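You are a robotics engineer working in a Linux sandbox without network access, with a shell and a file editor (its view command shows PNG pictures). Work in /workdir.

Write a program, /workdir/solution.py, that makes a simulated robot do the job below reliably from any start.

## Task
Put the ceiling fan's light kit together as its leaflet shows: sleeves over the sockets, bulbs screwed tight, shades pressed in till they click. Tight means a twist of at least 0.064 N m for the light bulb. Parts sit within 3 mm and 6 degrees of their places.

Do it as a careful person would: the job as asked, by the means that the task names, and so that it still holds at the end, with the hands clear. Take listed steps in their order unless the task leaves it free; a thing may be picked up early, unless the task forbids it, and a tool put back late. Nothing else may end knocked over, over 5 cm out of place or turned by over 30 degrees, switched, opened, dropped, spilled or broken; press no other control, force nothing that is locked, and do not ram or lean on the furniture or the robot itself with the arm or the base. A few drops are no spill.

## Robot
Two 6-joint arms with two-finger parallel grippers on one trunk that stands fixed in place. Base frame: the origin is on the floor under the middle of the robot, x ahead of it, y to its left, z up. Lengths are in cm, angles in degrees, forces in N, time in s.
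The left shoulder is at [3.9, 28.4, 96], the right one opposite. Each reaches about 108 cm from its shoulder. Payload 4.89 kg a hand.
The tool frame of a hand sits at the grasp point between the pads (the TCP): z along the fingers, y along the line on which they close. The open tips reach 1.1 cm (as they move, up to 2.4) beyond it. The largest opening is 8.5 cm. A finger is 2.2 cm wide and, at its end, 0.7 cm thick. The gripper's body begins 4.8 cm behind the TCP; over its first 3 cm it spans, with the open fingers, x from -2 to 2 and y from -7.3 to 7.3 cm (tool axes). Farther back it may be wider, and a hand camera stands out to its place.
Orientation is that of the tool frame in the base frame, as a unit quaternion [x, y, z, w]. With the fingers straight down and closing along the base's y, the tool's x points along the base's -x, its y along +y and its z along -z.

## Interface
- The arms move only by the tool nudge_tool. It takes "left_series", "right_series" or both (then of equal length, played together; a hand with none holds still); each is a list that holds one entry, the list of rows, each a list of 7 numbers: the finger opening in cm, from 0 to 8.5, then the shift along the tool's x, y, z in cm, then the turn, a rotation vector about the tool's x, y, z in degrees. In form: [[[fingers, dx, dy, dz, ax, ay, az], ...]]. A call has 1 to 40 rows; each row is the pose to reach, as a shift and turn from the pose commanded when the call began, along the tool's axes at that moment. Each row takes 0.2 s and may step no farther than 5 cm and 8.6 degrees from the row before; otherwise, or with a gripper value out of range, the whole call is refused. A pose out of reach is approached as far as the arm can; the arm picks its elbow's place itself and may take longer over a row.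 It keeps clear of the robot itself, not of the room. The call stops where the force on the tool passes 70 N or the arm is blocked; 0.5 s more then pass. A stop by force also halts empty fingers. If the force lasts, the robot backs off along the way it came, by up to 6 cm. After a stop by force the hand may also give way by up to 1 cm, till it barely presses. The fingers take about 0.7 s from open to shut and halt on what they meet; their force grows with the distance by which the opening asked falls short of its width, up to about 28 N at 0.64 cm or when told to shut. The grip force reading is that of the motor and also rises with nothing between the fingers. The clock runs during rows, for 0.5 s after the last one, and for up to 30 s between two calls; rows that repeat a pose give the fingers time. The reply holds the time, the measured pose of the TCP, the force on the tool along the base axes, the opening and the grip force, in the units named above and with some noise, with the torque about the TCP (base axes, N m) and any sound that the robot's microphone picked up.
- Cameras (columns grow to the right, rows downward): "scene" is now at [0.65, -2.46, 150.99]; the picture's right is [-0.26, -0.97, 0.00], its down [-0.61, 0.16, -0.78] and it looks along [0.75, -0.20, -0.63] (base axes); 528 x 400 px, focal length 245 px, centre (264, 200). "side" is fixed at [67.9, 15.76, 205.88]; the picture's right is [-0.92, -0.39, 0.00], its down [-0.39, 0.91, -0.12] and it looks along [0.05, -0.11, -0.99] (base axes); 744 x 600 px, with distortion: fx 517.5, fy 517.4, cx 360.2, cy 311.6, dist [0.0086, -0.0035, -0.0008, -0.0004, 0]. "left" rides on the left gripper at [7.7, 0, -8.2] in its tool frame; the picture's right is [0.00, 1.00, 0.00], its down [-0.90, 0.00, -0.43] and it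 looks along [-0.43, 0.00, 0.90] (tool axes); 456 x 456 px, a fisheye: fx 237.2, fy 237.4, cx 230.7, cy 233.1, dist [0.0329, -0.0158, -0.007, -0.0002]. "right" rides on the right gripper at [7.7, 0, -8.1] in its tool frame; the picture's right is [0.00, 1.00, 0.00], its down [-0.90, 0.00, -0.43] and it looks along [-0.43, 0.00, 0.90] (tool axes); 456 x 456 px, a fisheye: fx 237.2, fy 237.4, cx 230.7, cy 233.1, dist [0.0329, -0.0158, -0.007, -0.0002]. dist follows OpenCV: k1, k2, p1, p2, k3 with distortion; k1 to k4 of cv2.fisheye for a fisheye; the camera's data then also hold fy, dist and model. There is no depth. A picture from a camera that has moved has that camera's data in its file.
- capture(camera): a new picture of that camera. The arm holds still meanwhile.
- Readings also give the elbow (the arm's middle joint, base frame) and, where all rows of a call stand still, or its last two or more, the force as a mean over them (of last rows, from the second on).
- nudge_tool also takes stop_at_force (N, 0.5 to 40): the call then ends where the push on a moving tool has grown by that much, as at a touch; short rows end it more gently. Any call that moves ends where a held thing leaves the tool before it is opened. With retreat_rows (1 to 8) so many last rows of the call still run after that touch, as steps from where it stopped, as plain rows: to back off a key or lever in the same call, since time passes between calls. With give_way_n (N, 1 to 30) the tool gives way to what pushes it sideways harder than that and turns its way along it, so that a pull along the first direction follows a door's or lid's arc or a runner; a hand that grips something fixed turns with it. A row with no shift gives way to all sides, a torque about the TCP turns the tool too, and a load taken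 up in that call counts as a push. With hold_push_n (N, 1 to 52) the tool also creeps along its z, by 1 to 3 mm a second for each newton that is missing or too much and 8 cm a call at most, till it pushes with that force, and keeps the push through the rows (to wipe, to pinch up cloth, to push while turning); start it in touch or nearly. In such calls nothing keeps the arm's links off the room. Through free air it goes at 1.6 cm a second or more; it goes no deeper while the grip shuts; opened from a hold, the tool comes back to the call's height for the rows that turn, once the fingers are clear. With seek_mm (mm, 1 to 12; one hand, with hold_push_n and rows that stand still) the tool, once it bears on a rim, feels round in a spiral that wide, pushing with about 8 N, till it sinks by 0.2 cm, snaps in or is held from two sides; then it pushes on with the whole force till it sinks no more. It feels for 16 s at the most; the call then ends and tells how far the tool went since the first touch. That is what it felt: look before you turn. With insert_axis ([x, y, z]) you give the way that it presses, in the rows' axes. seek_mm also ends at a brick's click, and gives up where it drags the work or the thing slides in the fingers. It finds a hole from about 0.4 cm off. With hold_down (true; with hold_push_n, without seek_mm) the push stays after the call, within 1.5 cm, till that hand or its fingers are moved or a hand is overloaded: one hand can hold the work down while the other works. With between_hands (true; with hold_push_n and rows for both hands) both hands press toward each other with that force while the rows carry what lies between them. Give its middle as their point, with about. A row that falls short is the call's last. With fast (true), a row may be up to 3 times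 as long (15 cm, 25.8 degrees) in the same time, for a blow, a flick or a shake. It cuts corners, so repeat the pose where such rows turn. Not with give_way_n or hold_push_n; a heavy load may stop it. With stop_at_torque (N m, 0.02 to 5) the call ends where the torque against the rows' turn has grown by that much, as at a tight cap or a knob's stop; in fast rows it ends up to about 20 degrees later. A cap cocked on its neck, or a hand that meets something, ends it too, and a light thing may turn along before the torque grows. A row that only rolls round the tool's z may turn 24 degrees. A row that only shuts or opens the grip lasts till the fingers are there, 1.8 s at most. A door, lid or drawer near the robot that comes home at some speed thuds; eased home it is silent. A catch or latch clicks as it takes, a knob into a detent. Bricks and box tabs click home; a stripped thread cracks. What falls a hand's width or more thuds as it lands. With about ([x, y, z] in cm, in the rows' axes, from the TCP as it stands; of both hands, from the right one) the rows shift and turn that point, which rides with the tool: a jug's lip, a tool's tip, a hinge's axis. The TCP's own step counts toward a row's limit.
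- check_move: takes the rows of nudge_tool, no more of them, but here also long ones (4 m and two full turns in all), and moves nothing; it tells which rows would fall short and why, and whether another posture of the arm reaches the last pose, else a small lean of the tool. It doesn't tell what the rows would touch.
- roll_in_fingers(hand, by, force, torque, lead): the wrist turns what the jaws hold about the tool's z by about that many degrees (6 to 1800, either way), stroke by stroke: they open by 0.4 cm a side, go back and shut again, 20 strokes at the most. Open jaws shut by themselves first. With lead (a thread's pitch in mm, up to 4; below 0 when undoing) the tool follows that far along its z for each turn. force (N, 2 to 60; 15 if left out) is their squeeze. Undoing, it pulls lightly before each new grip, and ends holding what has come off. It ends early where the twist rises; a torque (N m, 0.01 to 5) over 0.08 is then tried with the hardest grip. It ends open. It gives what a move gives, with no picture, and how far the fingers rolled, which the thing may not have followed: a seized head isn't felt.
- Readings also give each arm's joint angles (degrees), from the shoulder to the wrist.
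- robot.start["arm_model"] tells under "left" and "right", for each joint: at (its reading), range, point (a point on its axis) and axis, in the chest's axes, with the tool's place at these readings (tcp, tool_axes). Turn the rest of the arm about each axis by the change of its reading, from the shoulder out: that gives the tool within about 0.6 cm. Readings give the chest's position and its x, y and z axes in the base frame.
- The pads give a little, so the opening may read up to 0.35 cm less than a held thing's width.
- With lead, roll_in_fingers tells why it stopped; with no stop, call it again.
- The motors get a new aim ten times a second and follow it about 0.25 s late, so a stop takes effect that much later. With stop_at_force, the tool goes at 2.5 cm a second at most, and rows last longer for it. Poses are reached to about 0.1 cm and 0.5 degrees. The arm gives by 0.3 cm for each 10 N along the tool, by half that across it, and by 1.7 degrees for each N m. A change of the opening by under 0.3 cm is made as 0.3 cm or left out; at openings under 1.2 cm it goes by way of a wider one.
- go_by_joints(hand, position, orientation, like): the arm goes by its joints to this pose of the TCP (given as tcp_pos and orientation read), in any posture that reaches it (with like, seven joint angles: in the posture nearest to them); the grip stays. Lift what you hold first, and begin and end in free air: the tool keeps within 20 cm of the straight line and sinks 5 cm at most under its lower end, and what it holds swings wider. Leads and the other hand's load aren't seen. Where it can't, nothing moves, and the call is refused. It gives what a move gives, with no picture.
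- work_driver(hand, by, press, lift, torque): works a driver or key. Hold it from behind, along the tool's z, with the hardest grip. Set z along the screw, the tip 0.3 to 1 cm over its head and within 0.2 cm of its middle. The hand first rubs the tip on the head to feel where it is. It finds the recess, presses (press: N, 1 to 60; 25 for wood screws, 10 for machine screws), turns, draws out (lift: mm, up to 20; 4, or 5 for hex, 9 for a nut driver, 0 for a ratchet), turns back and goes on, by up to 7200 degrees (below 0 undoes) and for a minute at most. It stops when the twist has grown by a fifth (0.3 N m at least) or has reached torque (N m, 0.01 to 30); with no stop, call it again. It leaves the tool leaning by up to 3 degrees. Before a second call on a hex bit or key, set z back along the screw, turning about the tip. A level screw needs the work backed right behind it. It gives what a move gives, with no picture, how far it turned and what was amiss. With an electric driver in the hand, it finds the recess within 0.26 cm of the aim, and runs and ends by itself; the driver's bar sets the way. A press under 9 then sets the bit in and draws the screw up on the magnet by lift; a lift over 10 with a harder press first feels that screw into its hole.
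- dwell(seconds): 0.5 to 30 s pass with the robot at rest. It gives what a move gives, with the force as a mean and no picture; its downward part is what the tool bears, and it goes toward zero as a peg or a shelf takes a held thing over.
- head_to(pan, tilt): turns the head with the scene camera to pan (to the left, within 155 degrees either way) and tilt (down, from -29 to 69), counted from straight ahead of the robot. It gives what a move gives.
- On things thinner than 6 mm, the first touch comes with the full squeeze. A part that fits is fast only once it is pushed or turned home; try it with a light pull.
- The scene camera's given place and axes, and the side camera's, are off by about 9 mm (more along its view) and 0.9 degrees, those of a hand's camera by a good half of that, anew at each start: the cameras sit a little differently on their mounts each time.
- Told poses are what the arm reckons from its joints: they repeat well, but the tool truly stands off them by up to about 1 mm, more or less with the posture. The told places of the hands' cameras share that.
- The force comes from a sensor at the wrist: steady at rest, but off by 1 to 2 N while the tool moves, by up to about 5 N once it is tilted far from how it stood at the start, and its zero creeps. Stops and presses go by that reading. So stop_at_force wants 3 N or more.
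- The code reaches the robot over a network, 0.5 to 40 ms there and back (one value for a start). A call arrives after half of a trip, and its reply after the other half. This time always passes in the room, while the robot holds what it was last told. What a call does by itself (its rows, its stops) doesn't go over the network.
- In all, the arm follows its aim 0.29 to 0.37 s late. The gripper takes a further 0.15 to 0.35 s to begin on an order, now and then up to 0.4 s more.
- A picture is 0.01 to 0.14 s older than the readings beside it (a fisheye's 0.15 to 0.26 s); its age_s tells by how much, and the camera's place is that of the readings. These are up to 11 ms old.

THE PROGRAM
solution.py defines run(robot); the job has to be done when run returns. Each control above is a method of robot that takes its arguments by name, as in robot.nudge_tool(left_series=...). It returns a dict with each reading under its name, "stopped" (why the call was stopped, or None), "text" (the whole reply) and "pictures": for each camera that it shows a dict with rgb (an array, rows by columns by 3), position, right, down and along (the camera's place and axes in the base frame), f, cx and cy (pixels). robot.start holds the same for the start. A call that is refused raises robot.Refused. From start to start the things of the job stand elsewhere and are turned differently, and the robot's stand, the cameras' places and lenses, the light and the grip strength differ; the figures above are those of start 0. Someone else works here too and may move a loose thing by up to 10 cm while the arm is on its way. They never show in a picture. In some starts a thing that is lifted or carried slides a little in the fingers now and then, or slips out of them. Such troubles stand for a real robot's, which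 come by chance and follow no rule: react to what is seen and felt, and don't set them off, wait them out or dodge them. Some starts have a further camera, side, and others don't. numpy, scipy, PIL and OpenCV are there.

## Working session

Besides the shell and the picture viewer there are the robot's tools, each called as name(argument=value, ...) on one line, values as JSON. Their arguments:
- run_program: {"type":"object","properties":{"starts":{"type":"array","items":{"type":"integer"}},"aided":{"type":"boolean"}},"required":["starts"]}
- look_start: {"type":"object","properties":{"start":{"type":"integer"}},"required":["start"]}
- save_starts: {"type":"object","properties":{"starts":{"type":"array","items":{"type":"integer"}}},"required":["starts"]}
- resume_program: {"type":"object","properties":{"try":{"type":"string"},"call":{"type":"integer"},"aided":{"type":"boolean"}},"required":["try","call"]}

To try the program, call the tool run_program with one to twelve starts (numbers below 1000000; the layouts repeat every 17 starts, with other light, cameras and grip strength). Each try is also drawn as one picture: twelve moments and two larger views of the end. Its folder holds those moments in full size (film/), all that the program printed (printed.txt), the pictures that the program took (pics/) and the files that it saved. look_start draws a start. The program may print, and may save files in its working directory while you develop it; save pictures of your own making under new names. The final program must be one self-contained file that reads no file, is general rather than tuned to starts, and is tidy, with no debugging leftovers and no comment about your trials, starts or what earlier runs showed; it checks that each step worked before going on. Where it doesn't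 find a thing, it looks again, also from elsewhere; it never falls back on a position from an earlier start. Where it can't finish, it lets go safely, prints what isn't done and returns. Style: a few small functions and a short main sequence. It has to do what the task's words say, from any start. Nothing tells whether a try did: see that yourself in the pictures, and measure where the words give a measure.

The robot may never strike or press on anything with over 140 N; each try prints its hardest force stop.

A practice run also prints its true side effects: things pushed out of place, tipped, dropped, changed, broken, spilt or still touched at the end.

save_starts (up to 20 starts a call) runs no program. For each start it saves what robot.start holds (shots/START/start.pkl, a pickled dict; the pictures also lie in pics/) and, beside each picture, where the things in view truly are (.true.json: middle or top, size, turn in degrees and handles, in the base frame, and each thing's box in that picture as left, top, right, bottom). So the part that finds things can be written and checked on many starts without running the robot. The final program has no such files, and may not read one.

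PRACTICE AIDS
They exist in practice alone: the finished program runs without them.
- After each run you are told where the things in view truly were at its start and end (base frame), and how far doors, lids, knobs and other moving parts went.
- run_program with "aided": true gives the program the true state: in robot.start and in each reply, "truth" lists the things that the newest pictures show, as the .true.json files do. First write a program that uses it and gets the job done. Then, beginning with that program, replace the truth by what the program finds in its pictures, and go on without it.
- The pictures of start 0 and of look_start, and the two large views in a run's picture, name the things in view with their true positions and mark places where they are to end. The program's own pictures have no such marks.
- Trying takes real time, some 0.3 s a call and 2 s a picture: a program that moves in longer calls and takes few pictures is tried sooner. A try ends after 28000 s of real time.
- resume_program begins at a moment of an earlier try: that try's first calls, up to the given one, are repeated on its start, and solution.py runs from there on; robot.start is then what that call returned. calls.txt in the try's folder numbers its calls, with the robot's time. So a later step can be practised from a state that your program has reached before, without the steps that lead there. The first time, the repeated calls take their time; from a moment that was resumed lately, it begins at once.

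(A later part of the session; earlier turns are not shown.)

```bash
cd /workdir && cat src/c_see.py
```

```text
# ---------------------------------------------------------------- pictures

ROUND = np.exp(2j * np.pi * np.arange(32) / 32)


def outline(to_eye, radius, above, below):
    """Points round the visible outline of an upright egg (or a level circle), counted from its middle."""
    ray = unit(to_eye)[..., None, :]
    across = unit(np.cross(ray, [0.001, 0, 1]))
    normal = ROUND.real[:, None] * across + ROUND.imag[:, None] * np.cross(ray, across)
    normal = normal + ray * radius / np.linalg.norm(to_eye, axis=-1)[..., None, None]
    half = np.where(UP > 0, np.where(normal > 0, above, below), radius)
    return half * unit(half * normal)


class View:
    """A picture from a hand's camera. `mount` is the shift and turn by which the camera is off its told place."""

    def __init__(self, picture, hand):
        self.picture, self.mount = picture, hand.mount
        self.told_axes = np.array([picture['right'], picture['down'], picture['along']]).T
        red, green, blue = cv2.split(np.log(cv2.GaussianBlur(picture['rgb'].astype(np.float32), (0, 0), 0.6) + 12))
        self.tones = {'green': green, 'white': 1.5 * blue - 0.5 * red, 'pale': 2.2 * blue - 1.7 * red}
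        self.clear = cv2.circle(np.zeros_like(red), (int(picture['cx']), int(picture['cy'])), 262, 1, -1)
        for *centre, radius in hand_shape(hand.width):
            if centre[0] < 5:
                ball = hand.pos + hand.R.apply(centre)
                rim = self.pixels(ball + outline(self.eye - ball, radius, radius, radius))
                cv2.fillConvexPoly(self.clear, rim.round().astype(np.int32), 0)

    @property
    def eye(self):
        return self.picture['position'] + self.told_axes @ self.mount[:3]

    def pixels(self, points):
        lens, kind = self.picture, points.dtype
        axes = self.told_axes @ Rot.from_rotvec(self.mount[3:]).as_matrix()
        x, y, z = axes.T.astype(kind) @ (points.reshape(-1, 3) - self.eye.astype(kind)).T
        off = np.hypot(x, y) + 1e-9
        angle = np.arctan2(off, z)
        scale = angle / off * np.polyval(np.r_[lens['dist'][3::-1], 1].astype(kind), np.minimum(angle, 1.3) ** 2)
        uv = np.stack([lens['cx'] + lens['f'] * scale * x, lens['cy'] + lens['fy'] * scale * y], -1)
        return uv.reshape(points.shape[:-1] + (2,))

    def contrast(self, tone, probes, steps):
        """How much brighter the first probe of each step is than the second; 0 where the gripper hides them."""
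        uv = self.pixels(np.asarray(probes, np.float32)).astype(np.float32)
        values = [cv2.remap(self.tones[tone], place, None, cv2.INTER_LINEAR) for place in uv]
        clear = np.minimum(*[cv2.remap(self.clear, uv[k], None, cv2.INTER_LINEAR) for k in (0, -1)])
        return np.array([np.tanh(2.5 * (values[a] - values[b])) for a, b in steps]), clear


class Look:
    """What a part shows of itself: a bright ring of width `wall`, or the edge of a bright disc or egg."""

    def __init__(self, tone, radius, above=0, below=0, wall=None):
        self.tone, self.shape, self.wall = tone, (radius, above, below), wall
        offsets = [-1.15 * wall, 0, 1.15 * wall] if wall else [-0.3, -0.07, 0.07, 0.3]
        self.scales = 1 + np.array(offsets) / radius

    def match(self, view, centres, leans=None):
        """Score (1 at best) and visible share for each of the centres."""
        rim = outline(view.eye - centres, *self.shape)
        if leans is not None:
            rim = rim + np.cross(leans[:, None], rim)
        probes = [centres[:, None] + scale * rim for scale in self.scales]
        steps, clear = view.contrast(self.tone, probes, [(1, 0), (1, 2)] if self.wall else [(0, 3), (1, 2)])
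        score = (steps.min(0) + steps.mean(0)) / 2
        return (score * clear).mean(-1), clear.mean(-1)


LOOKS = {'socket': Look('green', 0.76, wall=0.26), 'sleeve': Look('green', 1.08, wall=0.26),
         'bulb': Look('pale', 1.69, 3.7, 2.6), 'shade': Look('white', 5.17)}


def grid(*spans, n):
    return np.stack(np.meshgrid(*[np.linspace(-span, span, n) for span in spans], indexing='ij'), -1).reshape(-1, len(spans))


def climb(score, start, spans, n=13, rounds=4):
    """Search ever finer grids round start for the highest score."""
    for k in range(rounds):
        tries = start + grid(*spans, n=n) * min(1, 4 / n) ** k
        scores = score(tries)
        start = tries[scores.argmax()]
    return start, scores.max()


def level(places, height):
    return np.c_[places, np.full(len(places), height)]


def settle(views, look, centre, span):
    """The best fit near a centre at its height, and its score where it is visible."""
    place, total = climb(lambda tries: sum(look.match(view, level(tries, centre[2]))[0] for view in views),
                         centre[:2], (span, span), n=max(13, int(span / 0.07)))
    seen = sum(look.match(view, level([place], centre[2]))[1][0] for view in views)
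    return place, total / max(seen, 0.7)


def calibrate(views, rings):
    """Fit the camera's mount and the places of the rings to where the pictures show them."""
    mount = views[0].mount
    for span in (2.0, 0.8, 0.4):
        marks = []
        for view, (k, ring) in product(views, enumerate(rings)):
            place, score = settle([view], LOOKS['socket'], ring, span)
            if score > 0.3:
                marks.append((view, k, view.pixels(np.r_[place, ring[2]])))

        def misses(values):
            mount[:] = values[:6]
            errors = [view.pixels(values[6:].reshape(3, 3)[k]) - pixel for view, k, pixel in marks]
            return np.r_[np.ravel(errors), 0.3 * mount / np.repeat([0.5, 0.01], 3)]

        fit = least_squares(misses, np.r_[mount, rings.ravel()], loss='soft_l1', f_scale=0.3, x_scale='jac')
        mount[:], rings = fit.x[:6], fit.x[6:].reshape(3, 3)
    trace('calibrated', len(marks), np.sqrt(np.mean(fit.fun ** 2)), mount[:3], np.degrees(mount[3:]), rings)
    if len(marks) < 18 or np.median(abs(fit.fun)) > 0.5:
        raise Setback('the pictures of the fitter do not agree')
    return rings


def search(views, look, height, middle, spans, most=8):
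    """The best separate fits (place, score) in a wide area, over all views."""
    axes = [np.arange(-span, span, 0.25) + mid for mid, span in zip(middle, spans)]
    places = np.stack(np.meshgrid(*axes, indexing='ij'), -1)
    total, seen = np.zeros((2,) + places.shape[:2])
    for view in views:
        near = np.linalg.norm(places - view.eye[:2], axis=-1) < 1.6 * (view.eye[2] - height)
        for part in np.array_split(np.flatnonzero(near), near.sum() // 4000 + 1):
            if len(part):
                score, share = look.match(view, level(places.reshape(-1, 2)[part], height))
                total.flat[part] += score
                seen.flat[part] += share
    scores = total / (seen + 0.5)
    peaks = scores == maximum_filter(scores, int(8 * look.shape[0]) + 3)
    order = np.argsort(-scores[peaks])[:most]
    return list(zip(places[peaks][order], scores[peaks][order]))


BOARD_WIDTH, BOARD_HEIGHT, BOARD_LEAN, FOOT_DEPTH = 42, 30.4, np.radians(30), 19.3


def leaflet_match(views, top, poses):
    """How well the white edges of the leaflet's board and foot fit each pose (x, y of the right corner, heading)."""
    back = np.stack([np.cos(poses[:, 2]), np.sin(poses[:, 2]), 0 * poses[:, 2]], -1)[:, None]
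    left, rise = np.cross(UP, back), np.sin(BOARD_LEAN) * back + np.cos(BOARD_LEAN) * UP
    corner, t = level(poses[:, :2], top)[:, None], np.linspace(0.04, 0.96, 10)[:, None]
    edges = [(corner + t * 25 * left, rise), (corner + t * BOARD_HEIGHT * rise, left), (corner + t * FOOT_DEPTH * back, left)]
    probes = [np.concatenate([edge + offset * inward for edge, inward in edges], 1) for offset in (0.8, 0.25, -0.25, -0.8)]
    steps, clear = map(np.array, zip(*[view.contrast('white', probes, [(0, 3), (1, 2)]) for view in views]))
    return (steps.mean(1) * clear).sum((0, 2)) / (clear.sum((0, 2)) + 15)


def find_leaflet(views, top):
    poses = np.stack(np.meshgrid(np.arange(55, 105, 1.0), np.arange(-10, 45, 1.0), np.radians(np.arange(-24, 25, 4))), -1).reshape(-1, 3)
    rough = poses[np.concatenate([leaflet_match(views, top, part) for part in np.array_split(poses, 8)]).argmax()]
    return climb(lambda tries: leaflet_match(views, top, tries), rough, (1.2, 1.2, 0.07), n=9, rounds=3)
```

```bash
cd /workdir && cat src/d_scene.py
```

```text
# ---------------------------------------------------------------- the scene

ORDER = ('sleeve', 'bulb', 'shade')
RING, CUP_FLOOR, SOCKET_CIRCLE = 7.55, 3.95, 8.2
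LOOSE_HEIGHTS = {'sleeve': 3.5, 'bulb': 4.9, 'shade': 8.62}
STAGE_LOOKS = [(LOOKS['socket'], RING), (LOOKS['sleeve'], 7.45), (LOOKS['bulb'], 10.4), (LOOKS['shade'], 12.65)]
LOOSE_SHAPES = {'sleeve': [(1.2, 3.5)], 'bulb': [(3.2, 2.2), (1.75, 6.5), (1.1, 8.0), (0.5, 8.7)], 'shade': [(5.1, 8.8)]}
STAGE_SHAPES = [[(3, 5.1), (0.9, 7.6)], [(3, 5.1), (1.2, 7.6)], [(3, 5.1), (1.75, 12), (1.1, 13.5), (0.5, 14.2)],
                [(5.1, 12.9), (0.5, 14.2)]]
WORK_AREA = (85, -18), (28, 54)
SURVEY_HEIGHT = 117
SURVEY = [(78, -44, 0, 0), (78, -20, 0, 0), (70, 4, 0, 0), (88, 0, 30, 30), (90, -20, 0, 25), (90, -44, 0, 25)]
ROUND_THE_FITTER = [(-120, 0, 0), (0, 33, 90), (-50, 25, 0), (0, 5, 0), (0, 35, 0), (60, 25, 0), (120, 0, 0)]


def triangle(choices, arms):
    """Of the candidates (place, score) for each socket, the best three that lie like `arms` round their middle."""
    found = []
    for trio in product(*choices):
        places = np.array([place for place, _ in trio])
        spokes = (places - places.mean(0)) @ [1, 1j]
        factor = np.vdot(arms, spokes) / np.vdot(arms, arms)
        if abs(spokes - factor * arms).max() < 0.5 and abs(abs(factor) - 1) < 0.12 and abs(np.angle(factor)) < 1.1:
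            found.append((sum(score for _, score in trio), abs(factor), places))
    return max(found, key=lambda fit: fit[0], default=(0, 1, None))


def first_rings(views):
    """The sockets' brass rings. The size of their triangle in a picture tells how far below the camera they are."""
    arms = SOCKET_CIRCLE * np.exp(2j * np.pi * np.arange(3) / 3)
    for depth in (31, 38, 25):
        height = SURVEY_HEIGHT + 7 - depth
        fits = [(*triangle([search([view], LOOKS['socket'], height, *WORK_AREA)] * 3, arms), view.eye) for view in views]
        score, size, places, eye = max(fits, key=lambda fit: fit[0])
        if score > 0.8:
            return eye + (level(places, height) - eye) / size
    raise Setback('the fitter is not to be seen')


class Scene:
    """What the right hand's camera has found: dresser top, sockets and their stages, loose parts and leaflet."""

    def __init__(self, hand):
        self.hand, self.stages, self.surveys = hand, [0, 0, 0], 0
        views = self.sweep()
        rings = first_rings(views)
        for angles in ROUND_THE_FITTER:
            R = tool(*angles)
            hand.go(within_reach(hand, rings.mean(0) - R.apply([4.3, 0, 11.4]), R), R)
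            views.append(hand.look())
        rings = calibrate(views, rings)
        self.top = rings[:, 2].mean() - RING
        self.sockets = rings[np.argsort(-np.linalg.norm(rings - hand.base, axis=1)), :2]
        self.find_loose(views[:len(SURVEY)])

    def at(self, place, height):
        return np.r_[place[:2], self.top + height]

    def sweep(self):
        """Pictures from a row of places over the dresser; each sweep looks from a little elsewhere."""
        hand, views, aside = self.hand, [], 7 * np.sin(2.4 * self.surveys)
        self.surveys += 1
        hand.go(within_reach(hand, np.r_[hand.pos[:2], SURVEY_HEIGHT], hand.R))
        for x, y, azimuth, tilt in SURVEY:
            R = tool(azimuth - aside, tilt)
            hand.go(within_reach(hand, np.array([x, y + aside, SURVEY_HEIGHT]), R), R)
            views.append(hand.look())
        return views

    def survey(self, socket, stage):
        """Find everything anew, and whether the socket has reached the stage."""
        views, hub = self.sweep(), self.sockets.mean(0)
        self.stages[socket] = stage - 1
        fits = {s: search(views, STAGE_LOOKS[s][0], self.top + STAGE_LOOKS[s][1], hub, (21, 21)) for s in {stage, *self.stages}}
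        choices = [fits[s] + fits[stage] * (k == socket) for k, s in enumerate(self.stages)]
        score, _, places = triangle(choices, (self.sockets - hub) @ [1, 1j])
        trace('survey', score, places)
        if score < 0.5:
            raise Setback('the fitter is not to be seen')
        self.sockets = places
        look, height = STAGE_LOOKS[stage]
        score = max(settle(views, look, self.at(places[socket], height + rise), 0.6)[1] for rise in (0, 0.4, 0.8, 1.2))
        trace('stage', stage, score)
        if score > 0.3:
            self.stages[socket] = stage
        self.find_loose(views)

    def find_loose(self, views):
        self.loose = {}
        for kind, least in (('shade', 0.35), ('bulb', 0.33), ('sleeve', 0.16)):
            left = sum(stage <= ORDER.index(kind) for stage in self.stages)
            taken = np.array([*self.sockets, *self.loose.get('shade', [])])
            fits = search(views, LOOKS[kind], self.top + LOOSE_HEIGHTS[kind], *WORK_AREA) if left else []
            trace(kind, fits)
            places = [place for place, score in fits if score > least and np.linalg.norm(taken - place, axis=1).min() > 4]
            self.loose[kind] = [settle(views, LOOKS[kind], self.at(place, LOOSE_HEIGHTS[kind]), 0.3)[0] for place in places[:left]]
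        self.leaflet, score = find_leaflet(views, self.top)
        trace('leaflet', self.leaflet, score)

    def refind(self, view, kind, place, span=1.5, least=0.4):
        """The exact place of a loose part, or None if it is not there."""
        found, score = settle([view], LOOKS[kind], self.at(place, LOOSE_HEIGHTS[kind]), span)
        trace('refind', kind, place, found - place, score)
        return found if score > least else None

    def refind_fitter(self, view):
        """Follow the fitter, which slides a little when it is worked on."""
        hub = self.sockets.mean(0)
        arms = (self.sockets - hub) @ [1, 1j]

        def places(poses):
            turned = arms[:, None] * np.exp(1j * poses[:, 2] / SOCKET_CIRCLE)
            return hub + poses[:, :2] + np.stack([turned.real, turned.imag], -1)

        def match(poses):
            looks = [STAGE_LOOKS[stage] for stage in self.stages]
            return np.sum([look.match(view, level(tries, self.top + height)) for (look, height), tries in zip(looks, places(poses))], 0)

        pose, total = climb(lambda poses: match(poses)[0], np.zeros(3), (1.2, 1.2, 1.5), n=17)
        trace('fitter', pose, total, match(pose[None])[1][0])
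        if total < 0.55:
            raise Setback('the fitter is not where it was')
        self.sockets = places(pose[None])[:, 0]

    def on_socket(self, view, socket, rise=0, span=0.4):
        """The exact place of the part that was last put on the socket."""
        look, height = STAGE_LOOKS[self.stages[socket]]
        place, score = settle([view], look, self.at(self.sockets[socket], height + rise), span)
        trace('on socket', self.stages[socket], place - self.sockets[socket], score)
        if score < 0.35:
            raise Setback('it does not sit on its socket')
        return place

    def distance(self, points, own):
        """From points to the dresser, the leaflet and all parts but the one at `own`."""
        posts = [(place, LOOSE_SHAPES[kind]) for kind in ORDER for place in self.loose[kind]]
        posts += [(place, STAGE_SHAPES[stage]) for place, stage in zip(self.sockets, self.stages)]
        posts += [(self.sockets.mean(0), [(3.3, 5.7), (1, 7.6)])]
        high = points[..., 2] - self.top
        least = np.where(points[..., 0] > WORK_AREA[0][0] - WORK_AREA[1][0], high, np.inf)
        for place, steps in posts:
            if np.linalg.norm(place - own[:2]) > 1:
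                away = np.linalg.norm(points[..., :2] - place, axis=-1)
                for radius, height in steps:
                    least = np.minimum(least, np.hypot(np.maximum(away - radius, 0), np.maximum(high - height, 0)))
        local = (points - self.at(self.leaflet, 0)) @ Rot.from_euler('ZY', [self.leaflet[2], BOARD_LEAN]).as_matrix()
        board = np.clip(local, [-0.2, 0, 0], [0.2, BOARD_WIDTH, BOARD_HEIGHT])
        return np.minimum(least, np.linalg.norm(local - board, axis=-1))
```

```bash
cd /workdir && cat src/e_job.py src/z_debug.py build.sh
```

```text
# ---------------------------------------------------------------- choosing how to hold things

class Grip(NamedTuple):
    foot: float             # height of the loose part's foot
    height: float           # the point this far over the foot is held ...
    offset: tuple           # ... here in the tool frame
    roll: float
    tilts: range
    opening: float
    squeeze: float
    widths: tuple           # what the fingers read while they hold it
    carry: float            # height of the TCP on the way
    entry: float            # height of the foot just before it meets the socket
    seat: float             # height of the foot once it is in
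    engaged: float          # below this height it can't be anywhere but in


GRIPS = {
    'sleeve': Grip(0.0, 2.8, (0, 0, 1.3), 0, range(0, 51, 5), 4.0, 1.7, (2.05, 2.6), 16, 8.8, 3.95, 6.6),
    'bulb': Grip(0.8, 4.1, (0, 0, 0.8), 0, range(0, 41, 5), 5.0, 2.6, (2.9, 3.7), 21, 8.8, 6.9, 7.35),
    'shade': Grip(0.0, 8.5, (0, 3.82, 2.48), 90, range(33, 34), 3.0, 0.0, (0.25, 1.3), 25, 7.0, 4.15, 4.65),
}
FINGERTIP_GRIPS = dict(GRIPS, sleeve=GRIPS['sleeve']._replace(offset=(0, 0, 1.9)))
AZIMUTHS = np.arange(-80, 111, 2.5)


def rooms(hand, scene, grip, place, foot, tilt):
    return room(hand, scene, scene.at(place, foot + grip.height), tool(AZIMUTHS, tilt, grip.roll), grip.offset, grip.opening)


def widest(good):
    """The middle and the width of the widest run of good azimuths."""
    runs = [run[1:] for run in np.split(np.r_[0, AZIMUTHS], np.flatnonzero(~good) + 1)]
    run = max(runs, key=len)
    return (run.mean(), np.ptp(run)) if len(run) else (0, 0)


def roomiest(scores):
    return widest(scores > scores.max() - 0.05)[0]


def best_tilt(tilts, score):
    """The best score and its tilt; of equally good ones the most upright."""
    return max(((score(tilt), tilt) for tilt in tilts), key=lambda pair: pair[0] - 0.004 * pair[1])


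def stroke_range(hand, scene, socket, tilt):
    """The azimuth where a stroke on the bulb begins, and how far it may go."""
    scores = rooms(hand, scene, GRIPS['bulb'], scene.sockets[socket], 6.3, tilt)
    middle, width = widest(scores > 0.7)
    sweep = min(width, 120)
    return (middle + sweep / 2, sweep) if sweep else (roomiest(scores), 0)


def choose(hand, scene, kind, socket):
    """The nearest loose part that can be taken and put on with one tilt: (room, tilt, place)."""
    grip, plans = GRIPS[kind], []
    at_socket = {tilt: rooms(hand, scene, grip, scene.sockets[socket], grip.seat, tilt).max() for tilt in grip.tilts}
    if kind == 'bulb':
        at_socket = {tilt: min(at_socket[tilt], stroke_range(hand, scene, socket, tilt)[1] / 40) for tilt in grip.tilts}
    for place in sorted(scene.loose[kind], key=lambda place: np.linalg.norm(place - hand.base[:2])):
        score = lambda tilt: min(rooms(hand, scene, grip, place, grip.foot, tilt).max(), at_socket[tilt])
        plans.append((*best_tilt(grip.tilts, score), place))
    if not plans:
        raise Setback(f'no loose {kind} is to be seen')
    return max(plans, key=lambda plan: min(plan[0], 0.8))


# ---------------------------------------------------------------- taking and setting down

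class Load(NamedTuple):
    kind: str
    grip: Grip
    place: np.ndarray       # where it was taken from
    R: Rot


def hover(hand, scene, pos, R, height):
    """Rise to the height over the dresser, then go over pos."""
    if hand.pos[2] < scene.top + height - 0.5:
        hand.go(within_reach(hand, scene.at(hand.pos, height), hand.R))
    hand.go(within_reach(hand, scene.at(pos, height), R), R)


def tcp_for(scene, grip, place, foot, R):
    return scene.at(place, foot + grip.height) - R.apply(grip.offset)


def check_hold(hand):
    low, high = hand.load.grip.widths
    if not low < hand.width < high:
        kind, hand.load = hand.load.kind, None
        raise Setback(f'the {kind} is not in the fingers')


def let_go(hand, opening):
    hand.load = None
    hand.grip(opening)
    hand.go(hand.pos - 4 * hand.R.apply(UP), step=1.5)


def take(hand, scene, kind, grip, place, R):
    """Take a loose part. It is looked at from above and once more just before the fingers go round it."""
    hand.gap, known = grip.opening, place
    for _ in range(2):
        hover(hand, scene, tcp_for(scene, grip, place, 0, R), R, grip.carry)
        found = scene.refind(hand.look(), kind, place)
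        if found is None:
            raise Setback(f'the {kind} is not where it was')
        place = found if hand is scene.hand else place
        pos = tcp_for(scene, grip, place, grip.foot, R)
        hand.go(pos + (-4 * R.apply(UP) if kind == 'shade' else 3 * UP), R, step=1.5)
        if hand is not scene.hand or scene.refind(hand.look(), kind, place, 0.3, 0.3) is not None:
            break
    hand.go(pos, R, step=0.5, stop_at_force=5)
    hand.grip(grip.squeeze)
    hand.load = Load(kind, grip, place, R)
    check_hold(hand)
    scene.loose[kind] = [other for other in scene.loose[kind] if other is not known]
    hand.go(pos + 3 * UP, R, step=1)
    check_hold(hand)


def foot_height(hand, scene, sag):
    grip = hand.load.grip
    return (hand.pos + hand.R.apply(grip.offset))[2] - grip.height - sag - scene.top


def lower(hand, scene, seat, sag=0, seek=4):
    """Lower the load till it bears, and feel for the hole if that is above its seat. Returns the foot's height."""
    way = foot_height(hand, scene, sag) - seat + 0.8
    hand.shift(-way * UP, rows=min(int(way / 0.2) + 1, 39), stop_at_force=3)
    if seek and foot_height(hand, scene, sag) > seat + 0.25:
        hand.shift(hold_push_n=4, seek_mm=seek, insert_axis=hand.R.inv().apply(-UP).tolist())
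    check_hold(hand)
    trace('lowered', foot_height(hand, scene, sag), seat, hand.reply['stopped'])
    return foot_height(hand, scene, sag)


def set_down(hand, scene, place):
    """Stand the load on the dresser (a bulb: in its holder)."""
    kind, grip, _, R = hand.load
    pos = tcp_for(scene, grip, place, grip.foot + 2.5, R)
    hover(hand, scene, pos, R, grip.carry)
    hand.go(pos, R, step=1.5)
    lower(hand, scene, grip.foot, seek=6 * (kind == 'bulb'))
    let_go(hand, grip.opening)
    scene.loose[kind].append(place)


def park(hand):
    hand.go(np.array([45, hand.base[1], SURVEY_HEIGHT + 2]), tool(0, 0))


def back_off(hand, scene):
    """Put back what the hand holds and draw it clear of the parts and the leaflet."""
    if hand.load:
        set_down(hand, scene, hand.load.place)
    elif hand.pos[2] < scene.top + 15:
        let_go(hand, min(hand.width + 1.5, 8.5))
    hover(hand, scene, hand.pos - [0, 12, 0] * np.array(hand.pos[1] > scene.leaflet[1] - 15), hand.R, max(16, hand.pos[2] - scene.top))
    hover(hand, scene, hand.pos, hand.R, SURVEY_HEIGHT - scene.top)


def hand_over(left, right, scene, kind, place):
    """The left hand sets a part that the right one can't reach on a free spot where it can."""
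    grip, others = FINGERTIP_GRIPS[kind], [*scene.sockets, *sum(scene.loose.values(), [])]
    best, tilt = best_tilt(np.arange(min(grip.tilts), max(grip.tilts) + 1, 2.5), lambda t: rooms(left, scene, grip, place, 0, t).max())
    R = tool([roomiest(rooms(left, scene, grip, place, 0, tilt))], tilt, grip.roll)
    scene.loose[kind] = [other for other in scene.loose[kind] if other is not place]

    def worth(spot):
        free = scene.distance(scene.at(spot, 4)[None], np.zeros(2))[0] - LOOSE_SHAPES[kind][0][0] - 1.5
        takes = max(rooms(right, scene, GRIPS[kind], spot, 0, t).max() for t in GRIPS[kind].tilts[::2])
        return min(free, takes, room(left, scene, scene.at(spot, grip.height), R, grip.offset, grip.opening)[0])

    spot = max((place + t * (other - place) for t in (0.15, 0.25, 0.35, 0.5) for other in others), key=worth)
    trace('hand over', best, tilt, spot, worth(spot))
    scene.loose[kind].append(place)
    back_off(right, scene)
    park(right)
    try:
        for height in (SURVEY_HEIGHT - scene.top, grip.carry):
            hover(left, scene, tcp_for(scene, grip, spot, 0, R[0]), R[0], height)
        take(left, scene, kind, grip, place, R[0])
        set_down(left, scene, spot)
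    finally:
        back_off(left, scene)
        park(left)
    hover(right, scene, scene.sockets.mean(0), right.R, SURVEY_HEIGHT - scene.top)


# ---------------------------------------------------------------- putting parts on

PITCH, TIGHT, FREE_TURNS = 0.25, 0.14, 900


def shade_sag(hand, view):
    """How far the shade has slid down in the fingers."""
    grip = hand.load.grip
    rim = hand.pos + hand.R.apply(grip.offset) + (LOOSE_HEIGHTS['shade'] - grip.height) * UP
    found, score = climb(lambda tries: LOOKS['shade'].match(view, tries)[0], rim - 0.6 * UP, (0.05, 0.05, 1.0))
    trace('sag', found - rim, score)
    return (rim - found)[2] if score > 0.25 else 0


def put_on(hand, scene, socket, tilt):
    """Bring the load over the socket, lower it in and let go. A bulb gets its first turn before that."""
    kind, grip = hand.load[:2]
    start, sweep = stroke_range(hand, scene, socket, tilt)
    azimuth = start if kind == 'bulb' else roomiest(rooms(hand, scene, grip, scene.sockets[socket], grip.seat, tilt))
    R = tool(azimuth, tilt, grip.roll)
    for seek in (4, 7, 10):
        hover(hand, scene, tcp_for(scene, grip, scene.sockets[socket], 0, R), R, grip.carry)
        check_hold(hand)
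        view = hand.look()
        scene.refind_fitter(view)
        sag = shade_sag(hand, view) if kind == 'shade' else 0
        pos = tcp_for(scene, grip, scene.sockets[socket], grip.entry + sag, R)
        hand.go(pos + 0.7 * (hand.pos - pos), R)
        hand.go(pos, R, step=0.5, stop_at_force=6)
        if grip.seat - 0.5 < lower(hand, scene, grip.seat, sag, seek) < grip.engaged:
            break
    else:
        raise Setback(f'the {kind} does not go in')
    if kind == 'bulb':
        stroke(hand, sweep, 8)
    let_go(hand, grip.opening)
    scene.stages[socket] += 1


def look_down_at(hand, scene, socket, grip, R):
    hover(hand, scene, tcp_for(scene, grip, scene.sockets[socket], 0, R), R, grip.carry)
    return hand.look()


def check_sleeve(hand, scene, socket):
    view = look_down_at(hand, scene, socket, GRIPS['bulb'], hand.R)
    scene.refind_fitter(view)
    scene.on_socket(view, socket)


def stroke(hand, sweep, step):
    """Turn the bulb in. Returns whether that met resistance."""
    return hand.shift(-PITCH * sweep / 360 * UP, -sweep, int(sweep / step) + 1, about=list(GRIPS['bulb'].offset), stop_at_torque=0.08)


def creep(hand, slack):
    """Turn on in small steps till the twist says tight."""
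    for _ in range(12):
        hand.shift(turn=-1.5, about=list(GRIPS['bulb'].offset))
        if slack - hand.twist > TIGHT:
            return True
    return False


def screw_bulb(hand, scene, socket):
    """Stroke by stroke. The bulb counts as tight when a fresh grip meets the full twist again."""
    grip = GRIPS['bulb']
    _, tilt = best_tilt(grip.tilts, lambda t: min(stroke_range(hand, scene, socket, t)[1], 100) / 60)
    start, sweep = stroke_range(hand, scene, socket, tilt)
    R, hand.gap, turned, tight = tool(start, tilt), grip.opening, sweep, False
    place = scene.on_socket(look_down_at(hand, scene, socket, grip, R), socket, rise=0.65, span=0.8)
    trace('screw', tilt, start, sweep)
    hand.go(tcp_for(scene, grip, place, grip.seat + 3, R), R, step=2)
    hand.go(tcp_for(scene, grip, place, grip.seat - 0.1, R), R, step=0.5, stop_at_force=6)
    while turned < 1700 and sweep:
        hand.grip(grip.squeeze)
        if not grip.widths[0] < hand.width < grip.widths[1]:
            raise Setback('the bulb is not between the fingers')
        slack = hand.twist
        if tight and creep(hand, slack):
            trace('TIGHT', turned, slack - hand.twist)
            return let_go(hand, grip.opening)
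        done = (R * hand.R.inv()).as_rotvec(degrees=True)[2]
        way, step = (sweep - done, 8) if turned + sweep < FREE_TURNS else (min(sweep - done, 75), 2)
        tight = stroke(hand, max(way, 2), step) and creep(hand, slack)
        done = (R * hand.R.inv()).as_rotvec(degrees=True)[2]
        turned += max(done, 5)
        hand.grip(grip.opening)
        hand.shift(turn=done, rows=int(abs(done) / 8) + 1, about=list(grip.offset))
    raise Setback('the bulb does not get tight')


def press(hand):
    """Press down till the shade snaps. Returns that, and the push along the closing line that it met."""
    hand.shift(rest=2)
    zero, floor = hand.force, hand.pos[2] - 2.2
    hand.sounds.clear()
    hand.shift(-1.5 * UP, rows=10, stop_at_force=4)
    while True:
        snapped, push = any('snap' in sound for sound in hand.sounds), hand.force - zero
        aside = push @ hand.R.apply([0, 1, 0])
        if snapped or push[2] > 46 or abs(aside) > 7 or hand.pos[2] < floor:
            return snapped, aside
        hand.shift(-0.25 * UP)


def click_shade(hand, scene, socket):
    """The open fingers press on two opposite points of the rim, so that the push goes straight down."""
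    rim, tip = scene.at(scene.sockets[socket], 12.85), (1.1, 0, 1.1)
    scores = {tilt: room(hand, scene, rim, tool(AZIMUTHS, tilt), tip, 8.5) for tilt in (20, 25, 30, 35)}
    _, tilt = best_tilt(scores, lambda tilt: scores[tilt].max())
    R, trim = tool(roomiest(scores[tilt]), tilt), 0
    hover(hand, scene, hand.pos, hand.R, 21)
    hand.gap = 8.5
    for _ in range(4):
        hover(hand, scene, rim - R.apply(tip), R, 21)
        place = scene.on_socket(hand.look(), socket, rise=0.1, span=0.8)
        hand.go(scene.at(place, 13.7) - R.apply(np.add(tip, [0, -trim, 0])), R, step=1.5)
        snapped, aside = press(hand)
        trace('pressed', snapped, aside, trim)
        hand.shift(2.5 * UP, rows=6)
        if snapped:
            return
        trim += np.clip(0.02 * aside, -0.12, 0.12)
    raise Setback('the shade does not click')


FASTEN = {'sleeve': check_sleeve, 'bulb': screw_bulb, 'shade': click_shade}


def fetch_and_put_on(left, right, scene, kind, socket):
    best, tilt, place = choose(right, scene, kind, socket)
    trace('chosen', kind, socket, best, tilt, place)
    if best < 0.2 and kind != 'bulb' and place[1] > 0:
        hand_over(left, right, scene, kind, place)
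        best, tilt, place = choose(right, scene, kind, socket)
    grip = GRIPS[kind]
    take(right, scene, kind, grip, place, tool(roomiest(rooms(right, scene, grip, place, grip.foot, tilt)), tilt, grip.roll))
    put_on(right, scene, socket, tilt)


def install(left, right, scene, kind, socket):
    """Get one part on one socket and fast. After a setback, look at everything again and go on from what is seen."""
    stage = ORDER.index(kind) + 1
    for attempt in range(6):
        try:
            if attempt:
                back_off(right, scene)
                scene.survey(socket, stage)
            if scene.stages[socket] < stage:
                fetch_and_put_on(left, right, scene, kind, socket)
            return FASTEN[kind](right, scene, socket)
        except Setback as why:
            print(f'{kind} {socket + 1}: {why}')
    raise Setback(f'{kind} {socket + 1} failed again and again')


def run(robot):
    left, right = Hand(robot, 'left'), Hand(robot, 'right')
    park(left)
    scene = Scene(right)
    for kind, socket in product(ORDER, range(3)):
        install(left, right, scene, kind, socket)
    back_off(right, scene)
    park(right)
    print('Done.')


# ---------------------------------------------------------------- development only
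import pickle, sys, time
_LOG, _STATE = open('log.txt', 'w'), dict(n=0, call=0, t=0)
def _fmt(x):
    if isinstance(x, np.ndarray): return '[' + ' '.join(_fmt(v) for v in x) + ']'
    if isinstance(x, (list, tuple)): return '(' + ', '.join(_fmt(v) for v in x) + ')'
    return f'{x:.2f}' if isinstance(x, (float, np.floating)) else str(x)
def trace(*a): print('>>', *[_fmt(x) for x in a], file=_LOG, flush=True)
def _callers():
    f, out = sys._getframe(2), []
    while f and f.f_code.co_name != 'run': out.append(f.f_code.co_name); f = f.f_back
    return [n for n in out[::-1] if n not in ('play', 'look', '__init__', '<listcomp>')]
_play, _look, _read = Hand.play, Hand.look, Hand.read
def _read2(self, reply):
    self.reply = reply
    return _read(self, reply)
def _play2(self, shifts, turns, **o):
    n = len(self.sounds); stopped = _play(self, shifts, turns, **o); _STATE['call'] += 1
    print(_STATE['call'], f"t{self.reply['time_s']:.0f}", self.side[0], '/'.join(_callers()[-3:]), _fmt(self.pos), 'zyz', self.R.as_euler('ZYZ', degrees=True).round().astype(int), 'F', self.force, f'tw {self.twist:.2f} w {self.width}', (stopped or '').split(':',1)[-1][:110], *self.sounds[n:], file=_LOG, flush=True)
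    T = [t for t in self.reply.get('truth') or [] if t['name'].split()[-1] in ORDER and np.hypot(*(t['centre'] - self.pos)[:2]) < (6.5 if 'shade' in t['name'] else 3)]
    if T and self.pos[2] < 104: print('      ', *[f"{t['name'][-6:]} {t['centre']} {t.get('tilt')}" for t in T[-2:]], file=_LOG, flush=True)
    return stopped
def _look2(self):
    r = self.robot.capture(camera=self.side); _STATE['call'] += 1
    name = f"{_STATE['call']:03d}_{'_'.join(_callers()[-2:])}"
    pickle.dump(dict(pic=r['pictures'][self.side], truth=r.get('truth'), p=self.pos, q=self.R.as_quat(), gap=self.width, mount=self.mount.copy()), open(name + '.pkl', 'wb'))
    print(_STATE['call'], 'picture', name, file=_LOG, flush=True)
    return View(r['pictures'][self.side], self)
Hand.play, Hand.look, Hand.read = _play2, _look2, _read2
import warnings; warnings.filterwarnings('ignore', message='Gimbal')
cd /workdir; cat src/{a_motion,b_plan,c_see,d_scene,e_job,z_debug}.py "$@" > solution.py; python3 -m pyflakes solution.py 2>/dev/null; python3 -m py_compile solution.py
```

```bash
cd /workdir && ls runs | tail -30; ls runs/025_start17 | head -20; ls runs/025_start17/film; cat runs/025_start17/printed.txt | head; grep -n "hand_over\|back_off\|park" runs/025_start17/log.txt | cut -c1-220 | head -40
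```

```text
005_start0
006_start0
007_start0
008_start0
009_start0
010_start0
011_start0
012_start0
013_start0
014_start0
015_start0
016_start0
017_start0
018_start0
019_start9
020_start9
021_start9
022_start1
022_start2
022_start3
022_start4
023_start2
024_start17
024_start22
024_start23
024_start24
024_start25
024_start27
025_start17
025_start4
004_sweep.pkl
006_sweep.pkl
008_sweep.pkl
010_sweep.pkl
012_sweep.pkl
014_sweep.pkl
016_.pkl
018_.pkl
020_.pkl
022_.pkl
024_.pkl
026_.pkl
028_.pkl
030_fetch_and_put_on_take.pkl
032_fetch_and_put_on_take.pkl
038_fetch_and_put_on_put_on.pkl
047_check_sleeve_look_down_at.pkl
049_fetch_and_put_on_take.pkl
051_fetch_and_put_on_take.pkl
057_fetch_and_put_on_put_on.pkl
00_0s.png
01_41s.png
02_84s.png
03_127s.png
04_190s.png
05_269s.png
06_334s.png
07_468s.png
08_647s.png
09_850s.png
10_944s.png
11_1076s.png
shade 2: the shade does not click
Done.
1:1 t2 l park/go [44.98 41.98 118.99] zyz [  0 180   0] F [ 0.2 -0.2 -0.1] tw 0.00 w 8.51 
114:67 t139 r back_off/hover/go [77.30 -9.91 106.76] zyz [169 180 154] F [-0.2  0.  -0.1] tw 0.01 w 4.03 
115:68 t141 r back_off/hover/go [76.42 -10.40 116.96] zyz [169 180 154] F [-0.3 -0.3  0.1] tw -0.00 w 4.03 
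116:69 t142 r back_off/hover/go [76.46 -10.24 116.98] zyz [169 180 154] F [-0.3 -0.8 -0.2] tw 0.02 w 4.03 
117:70 t146 r hand_over/park/go [44.98 -41.97 118.96] zyz [-45 180 -45] F [-0.5 -0.1  0.6] tw -0.02 w 4.03 
118:71 t150 l hand_over/hover/go [94.20 9.26 117.03] zyz [ 10 143   0] F [-0.5 -1.6  0.2] tw -0.03 w 8.51 
119:72 t152 l hand_over/hover/go [95.39 8.83 101.74] zyz [ 10 143   0] F [-0.3 -1.7  0.6] tw -0.06 w 8.51 
122:74 picture 074_hand_over_take
124:75 t156 l hand_over/take/go [99.21 14.65 93.03] zyz [ 10 142   0] F [-0.6 -1.7  0.7] tw -0.05 w 4.03 
126:76 t159 l hand_over/take/go [99.30 14.63 90.05] zyz [ 10 142   0] F [-0.2 -1.8  0.7] tw -0.04 w 4.03 
130:78 t162 l hand_over/take/go [99.24 14.64 93.09] zyz [ 10 143   0] F [-0.5 -1.9 -0.3] tw -0.02 w 2.41 
136:81 t168 l hand_over/set_down/go [95.39 8.90 92.51] zyz [ 10 142   0] F [-0.2 -1.3  0.9] tw -0.04 w 2.41 
145:86 t178 l back_off/let_go/go [90.55 7.98 96.38] zyz [ 10 142   0] F [-0.2 -1.7  0.2] tw -0.01 w 5.51 
146:87 t180 l back_off/hover/go [90.58 7.99 101.76] zyz [ 10 142   0] F [-0.5 -1.6  0.5] tw -0.02 w 5.51 
147:88 t182 l back_off/hover/go [90.46 -4.06 101.70] zyz [ 10 142   0] F [-0.1 -1.4  0.6] tw -0.05 w 5.51 
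148:89 t184 l back_off/hover/go [87.57 -2.46 117.00] zyz [ 10 142   0] F [-0.6 -1.5  0.3] tw -0.01 w 5.51 
149:90 t185 l back_off/hover/go [87.45 -2.44 117.02] zyz [ 10 142   0] F [-0.3 -2.   0.6] tw -0.02 w 5.51 
150:91 t190 l hand_over/park/go [45.21 42.17 119.09] zyz [ 90 180  90] F [-0.3 -0.4 -0.4] tw 0.01 w 5.51 
151:92 t194 r hand_over/hover/go [79.64 -17.86 117.01] zyz [-45 180 -45] F [-0.2 -0.3  0.6] tw 0.01 w 4.03 
828:443 t961 r back_off/hover/go [77.77 -10.37 101.73] zyz [ 14 160   0] F [0.3 0.4 0. ] tw 0.02 w 8.51 
830:444 t962 r back_off/hover/go [77.78 -10.37 101.72] zyz [ 14 160   0] F [ 0.2  0.3 -0.1] tw 0.03 w 8.51 
832:445 t965 r back_off/hover/go [77.83 -10.38 117.01] zyz [ 14 160   0] F [ 0.4 -0.3 -0.7] tw -0.00 w 8.51 
833:446 t966 r back_off/hover/go [77.84 -10.38 117.00] zyz [ 14 160   0] F [ 0.3 -0.3 -0.4] tw 0.00 w 8.51 
942:508 t1069 r back_off/let_go/go [73.08 -24.25 104.05] zyz [ 15 160   1] F [ 0.   0.2 -0.6] tw 0.00 w 8.47 
943:509 t1070 r back_off/hover/go [73.08 -24.25 104.04] zyz [ 15 160   1] F [ 0.   0.  -0.4] tw 0.02 w 8.47 
944:510 t1072 r back_off/hover/go [73.07 -24.23 117.03] zyz [ 15 160   1] F [ 0.1 -0.2 -0.5] tw 0.03 w 8.47 
945:511 t1073 r back_off/hover/go [73.08 -24.23 116.92] zyz [ 15 160   1] F [ 0.4  0.2 -0.6] tw 0.02 w 8.47 
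946:512 t1076 r park/go [44.98 -42.02 119.08] zyz [  0 180   0] F [-0.2  0.5  0.6] tw -0.00 w 8.47 
```

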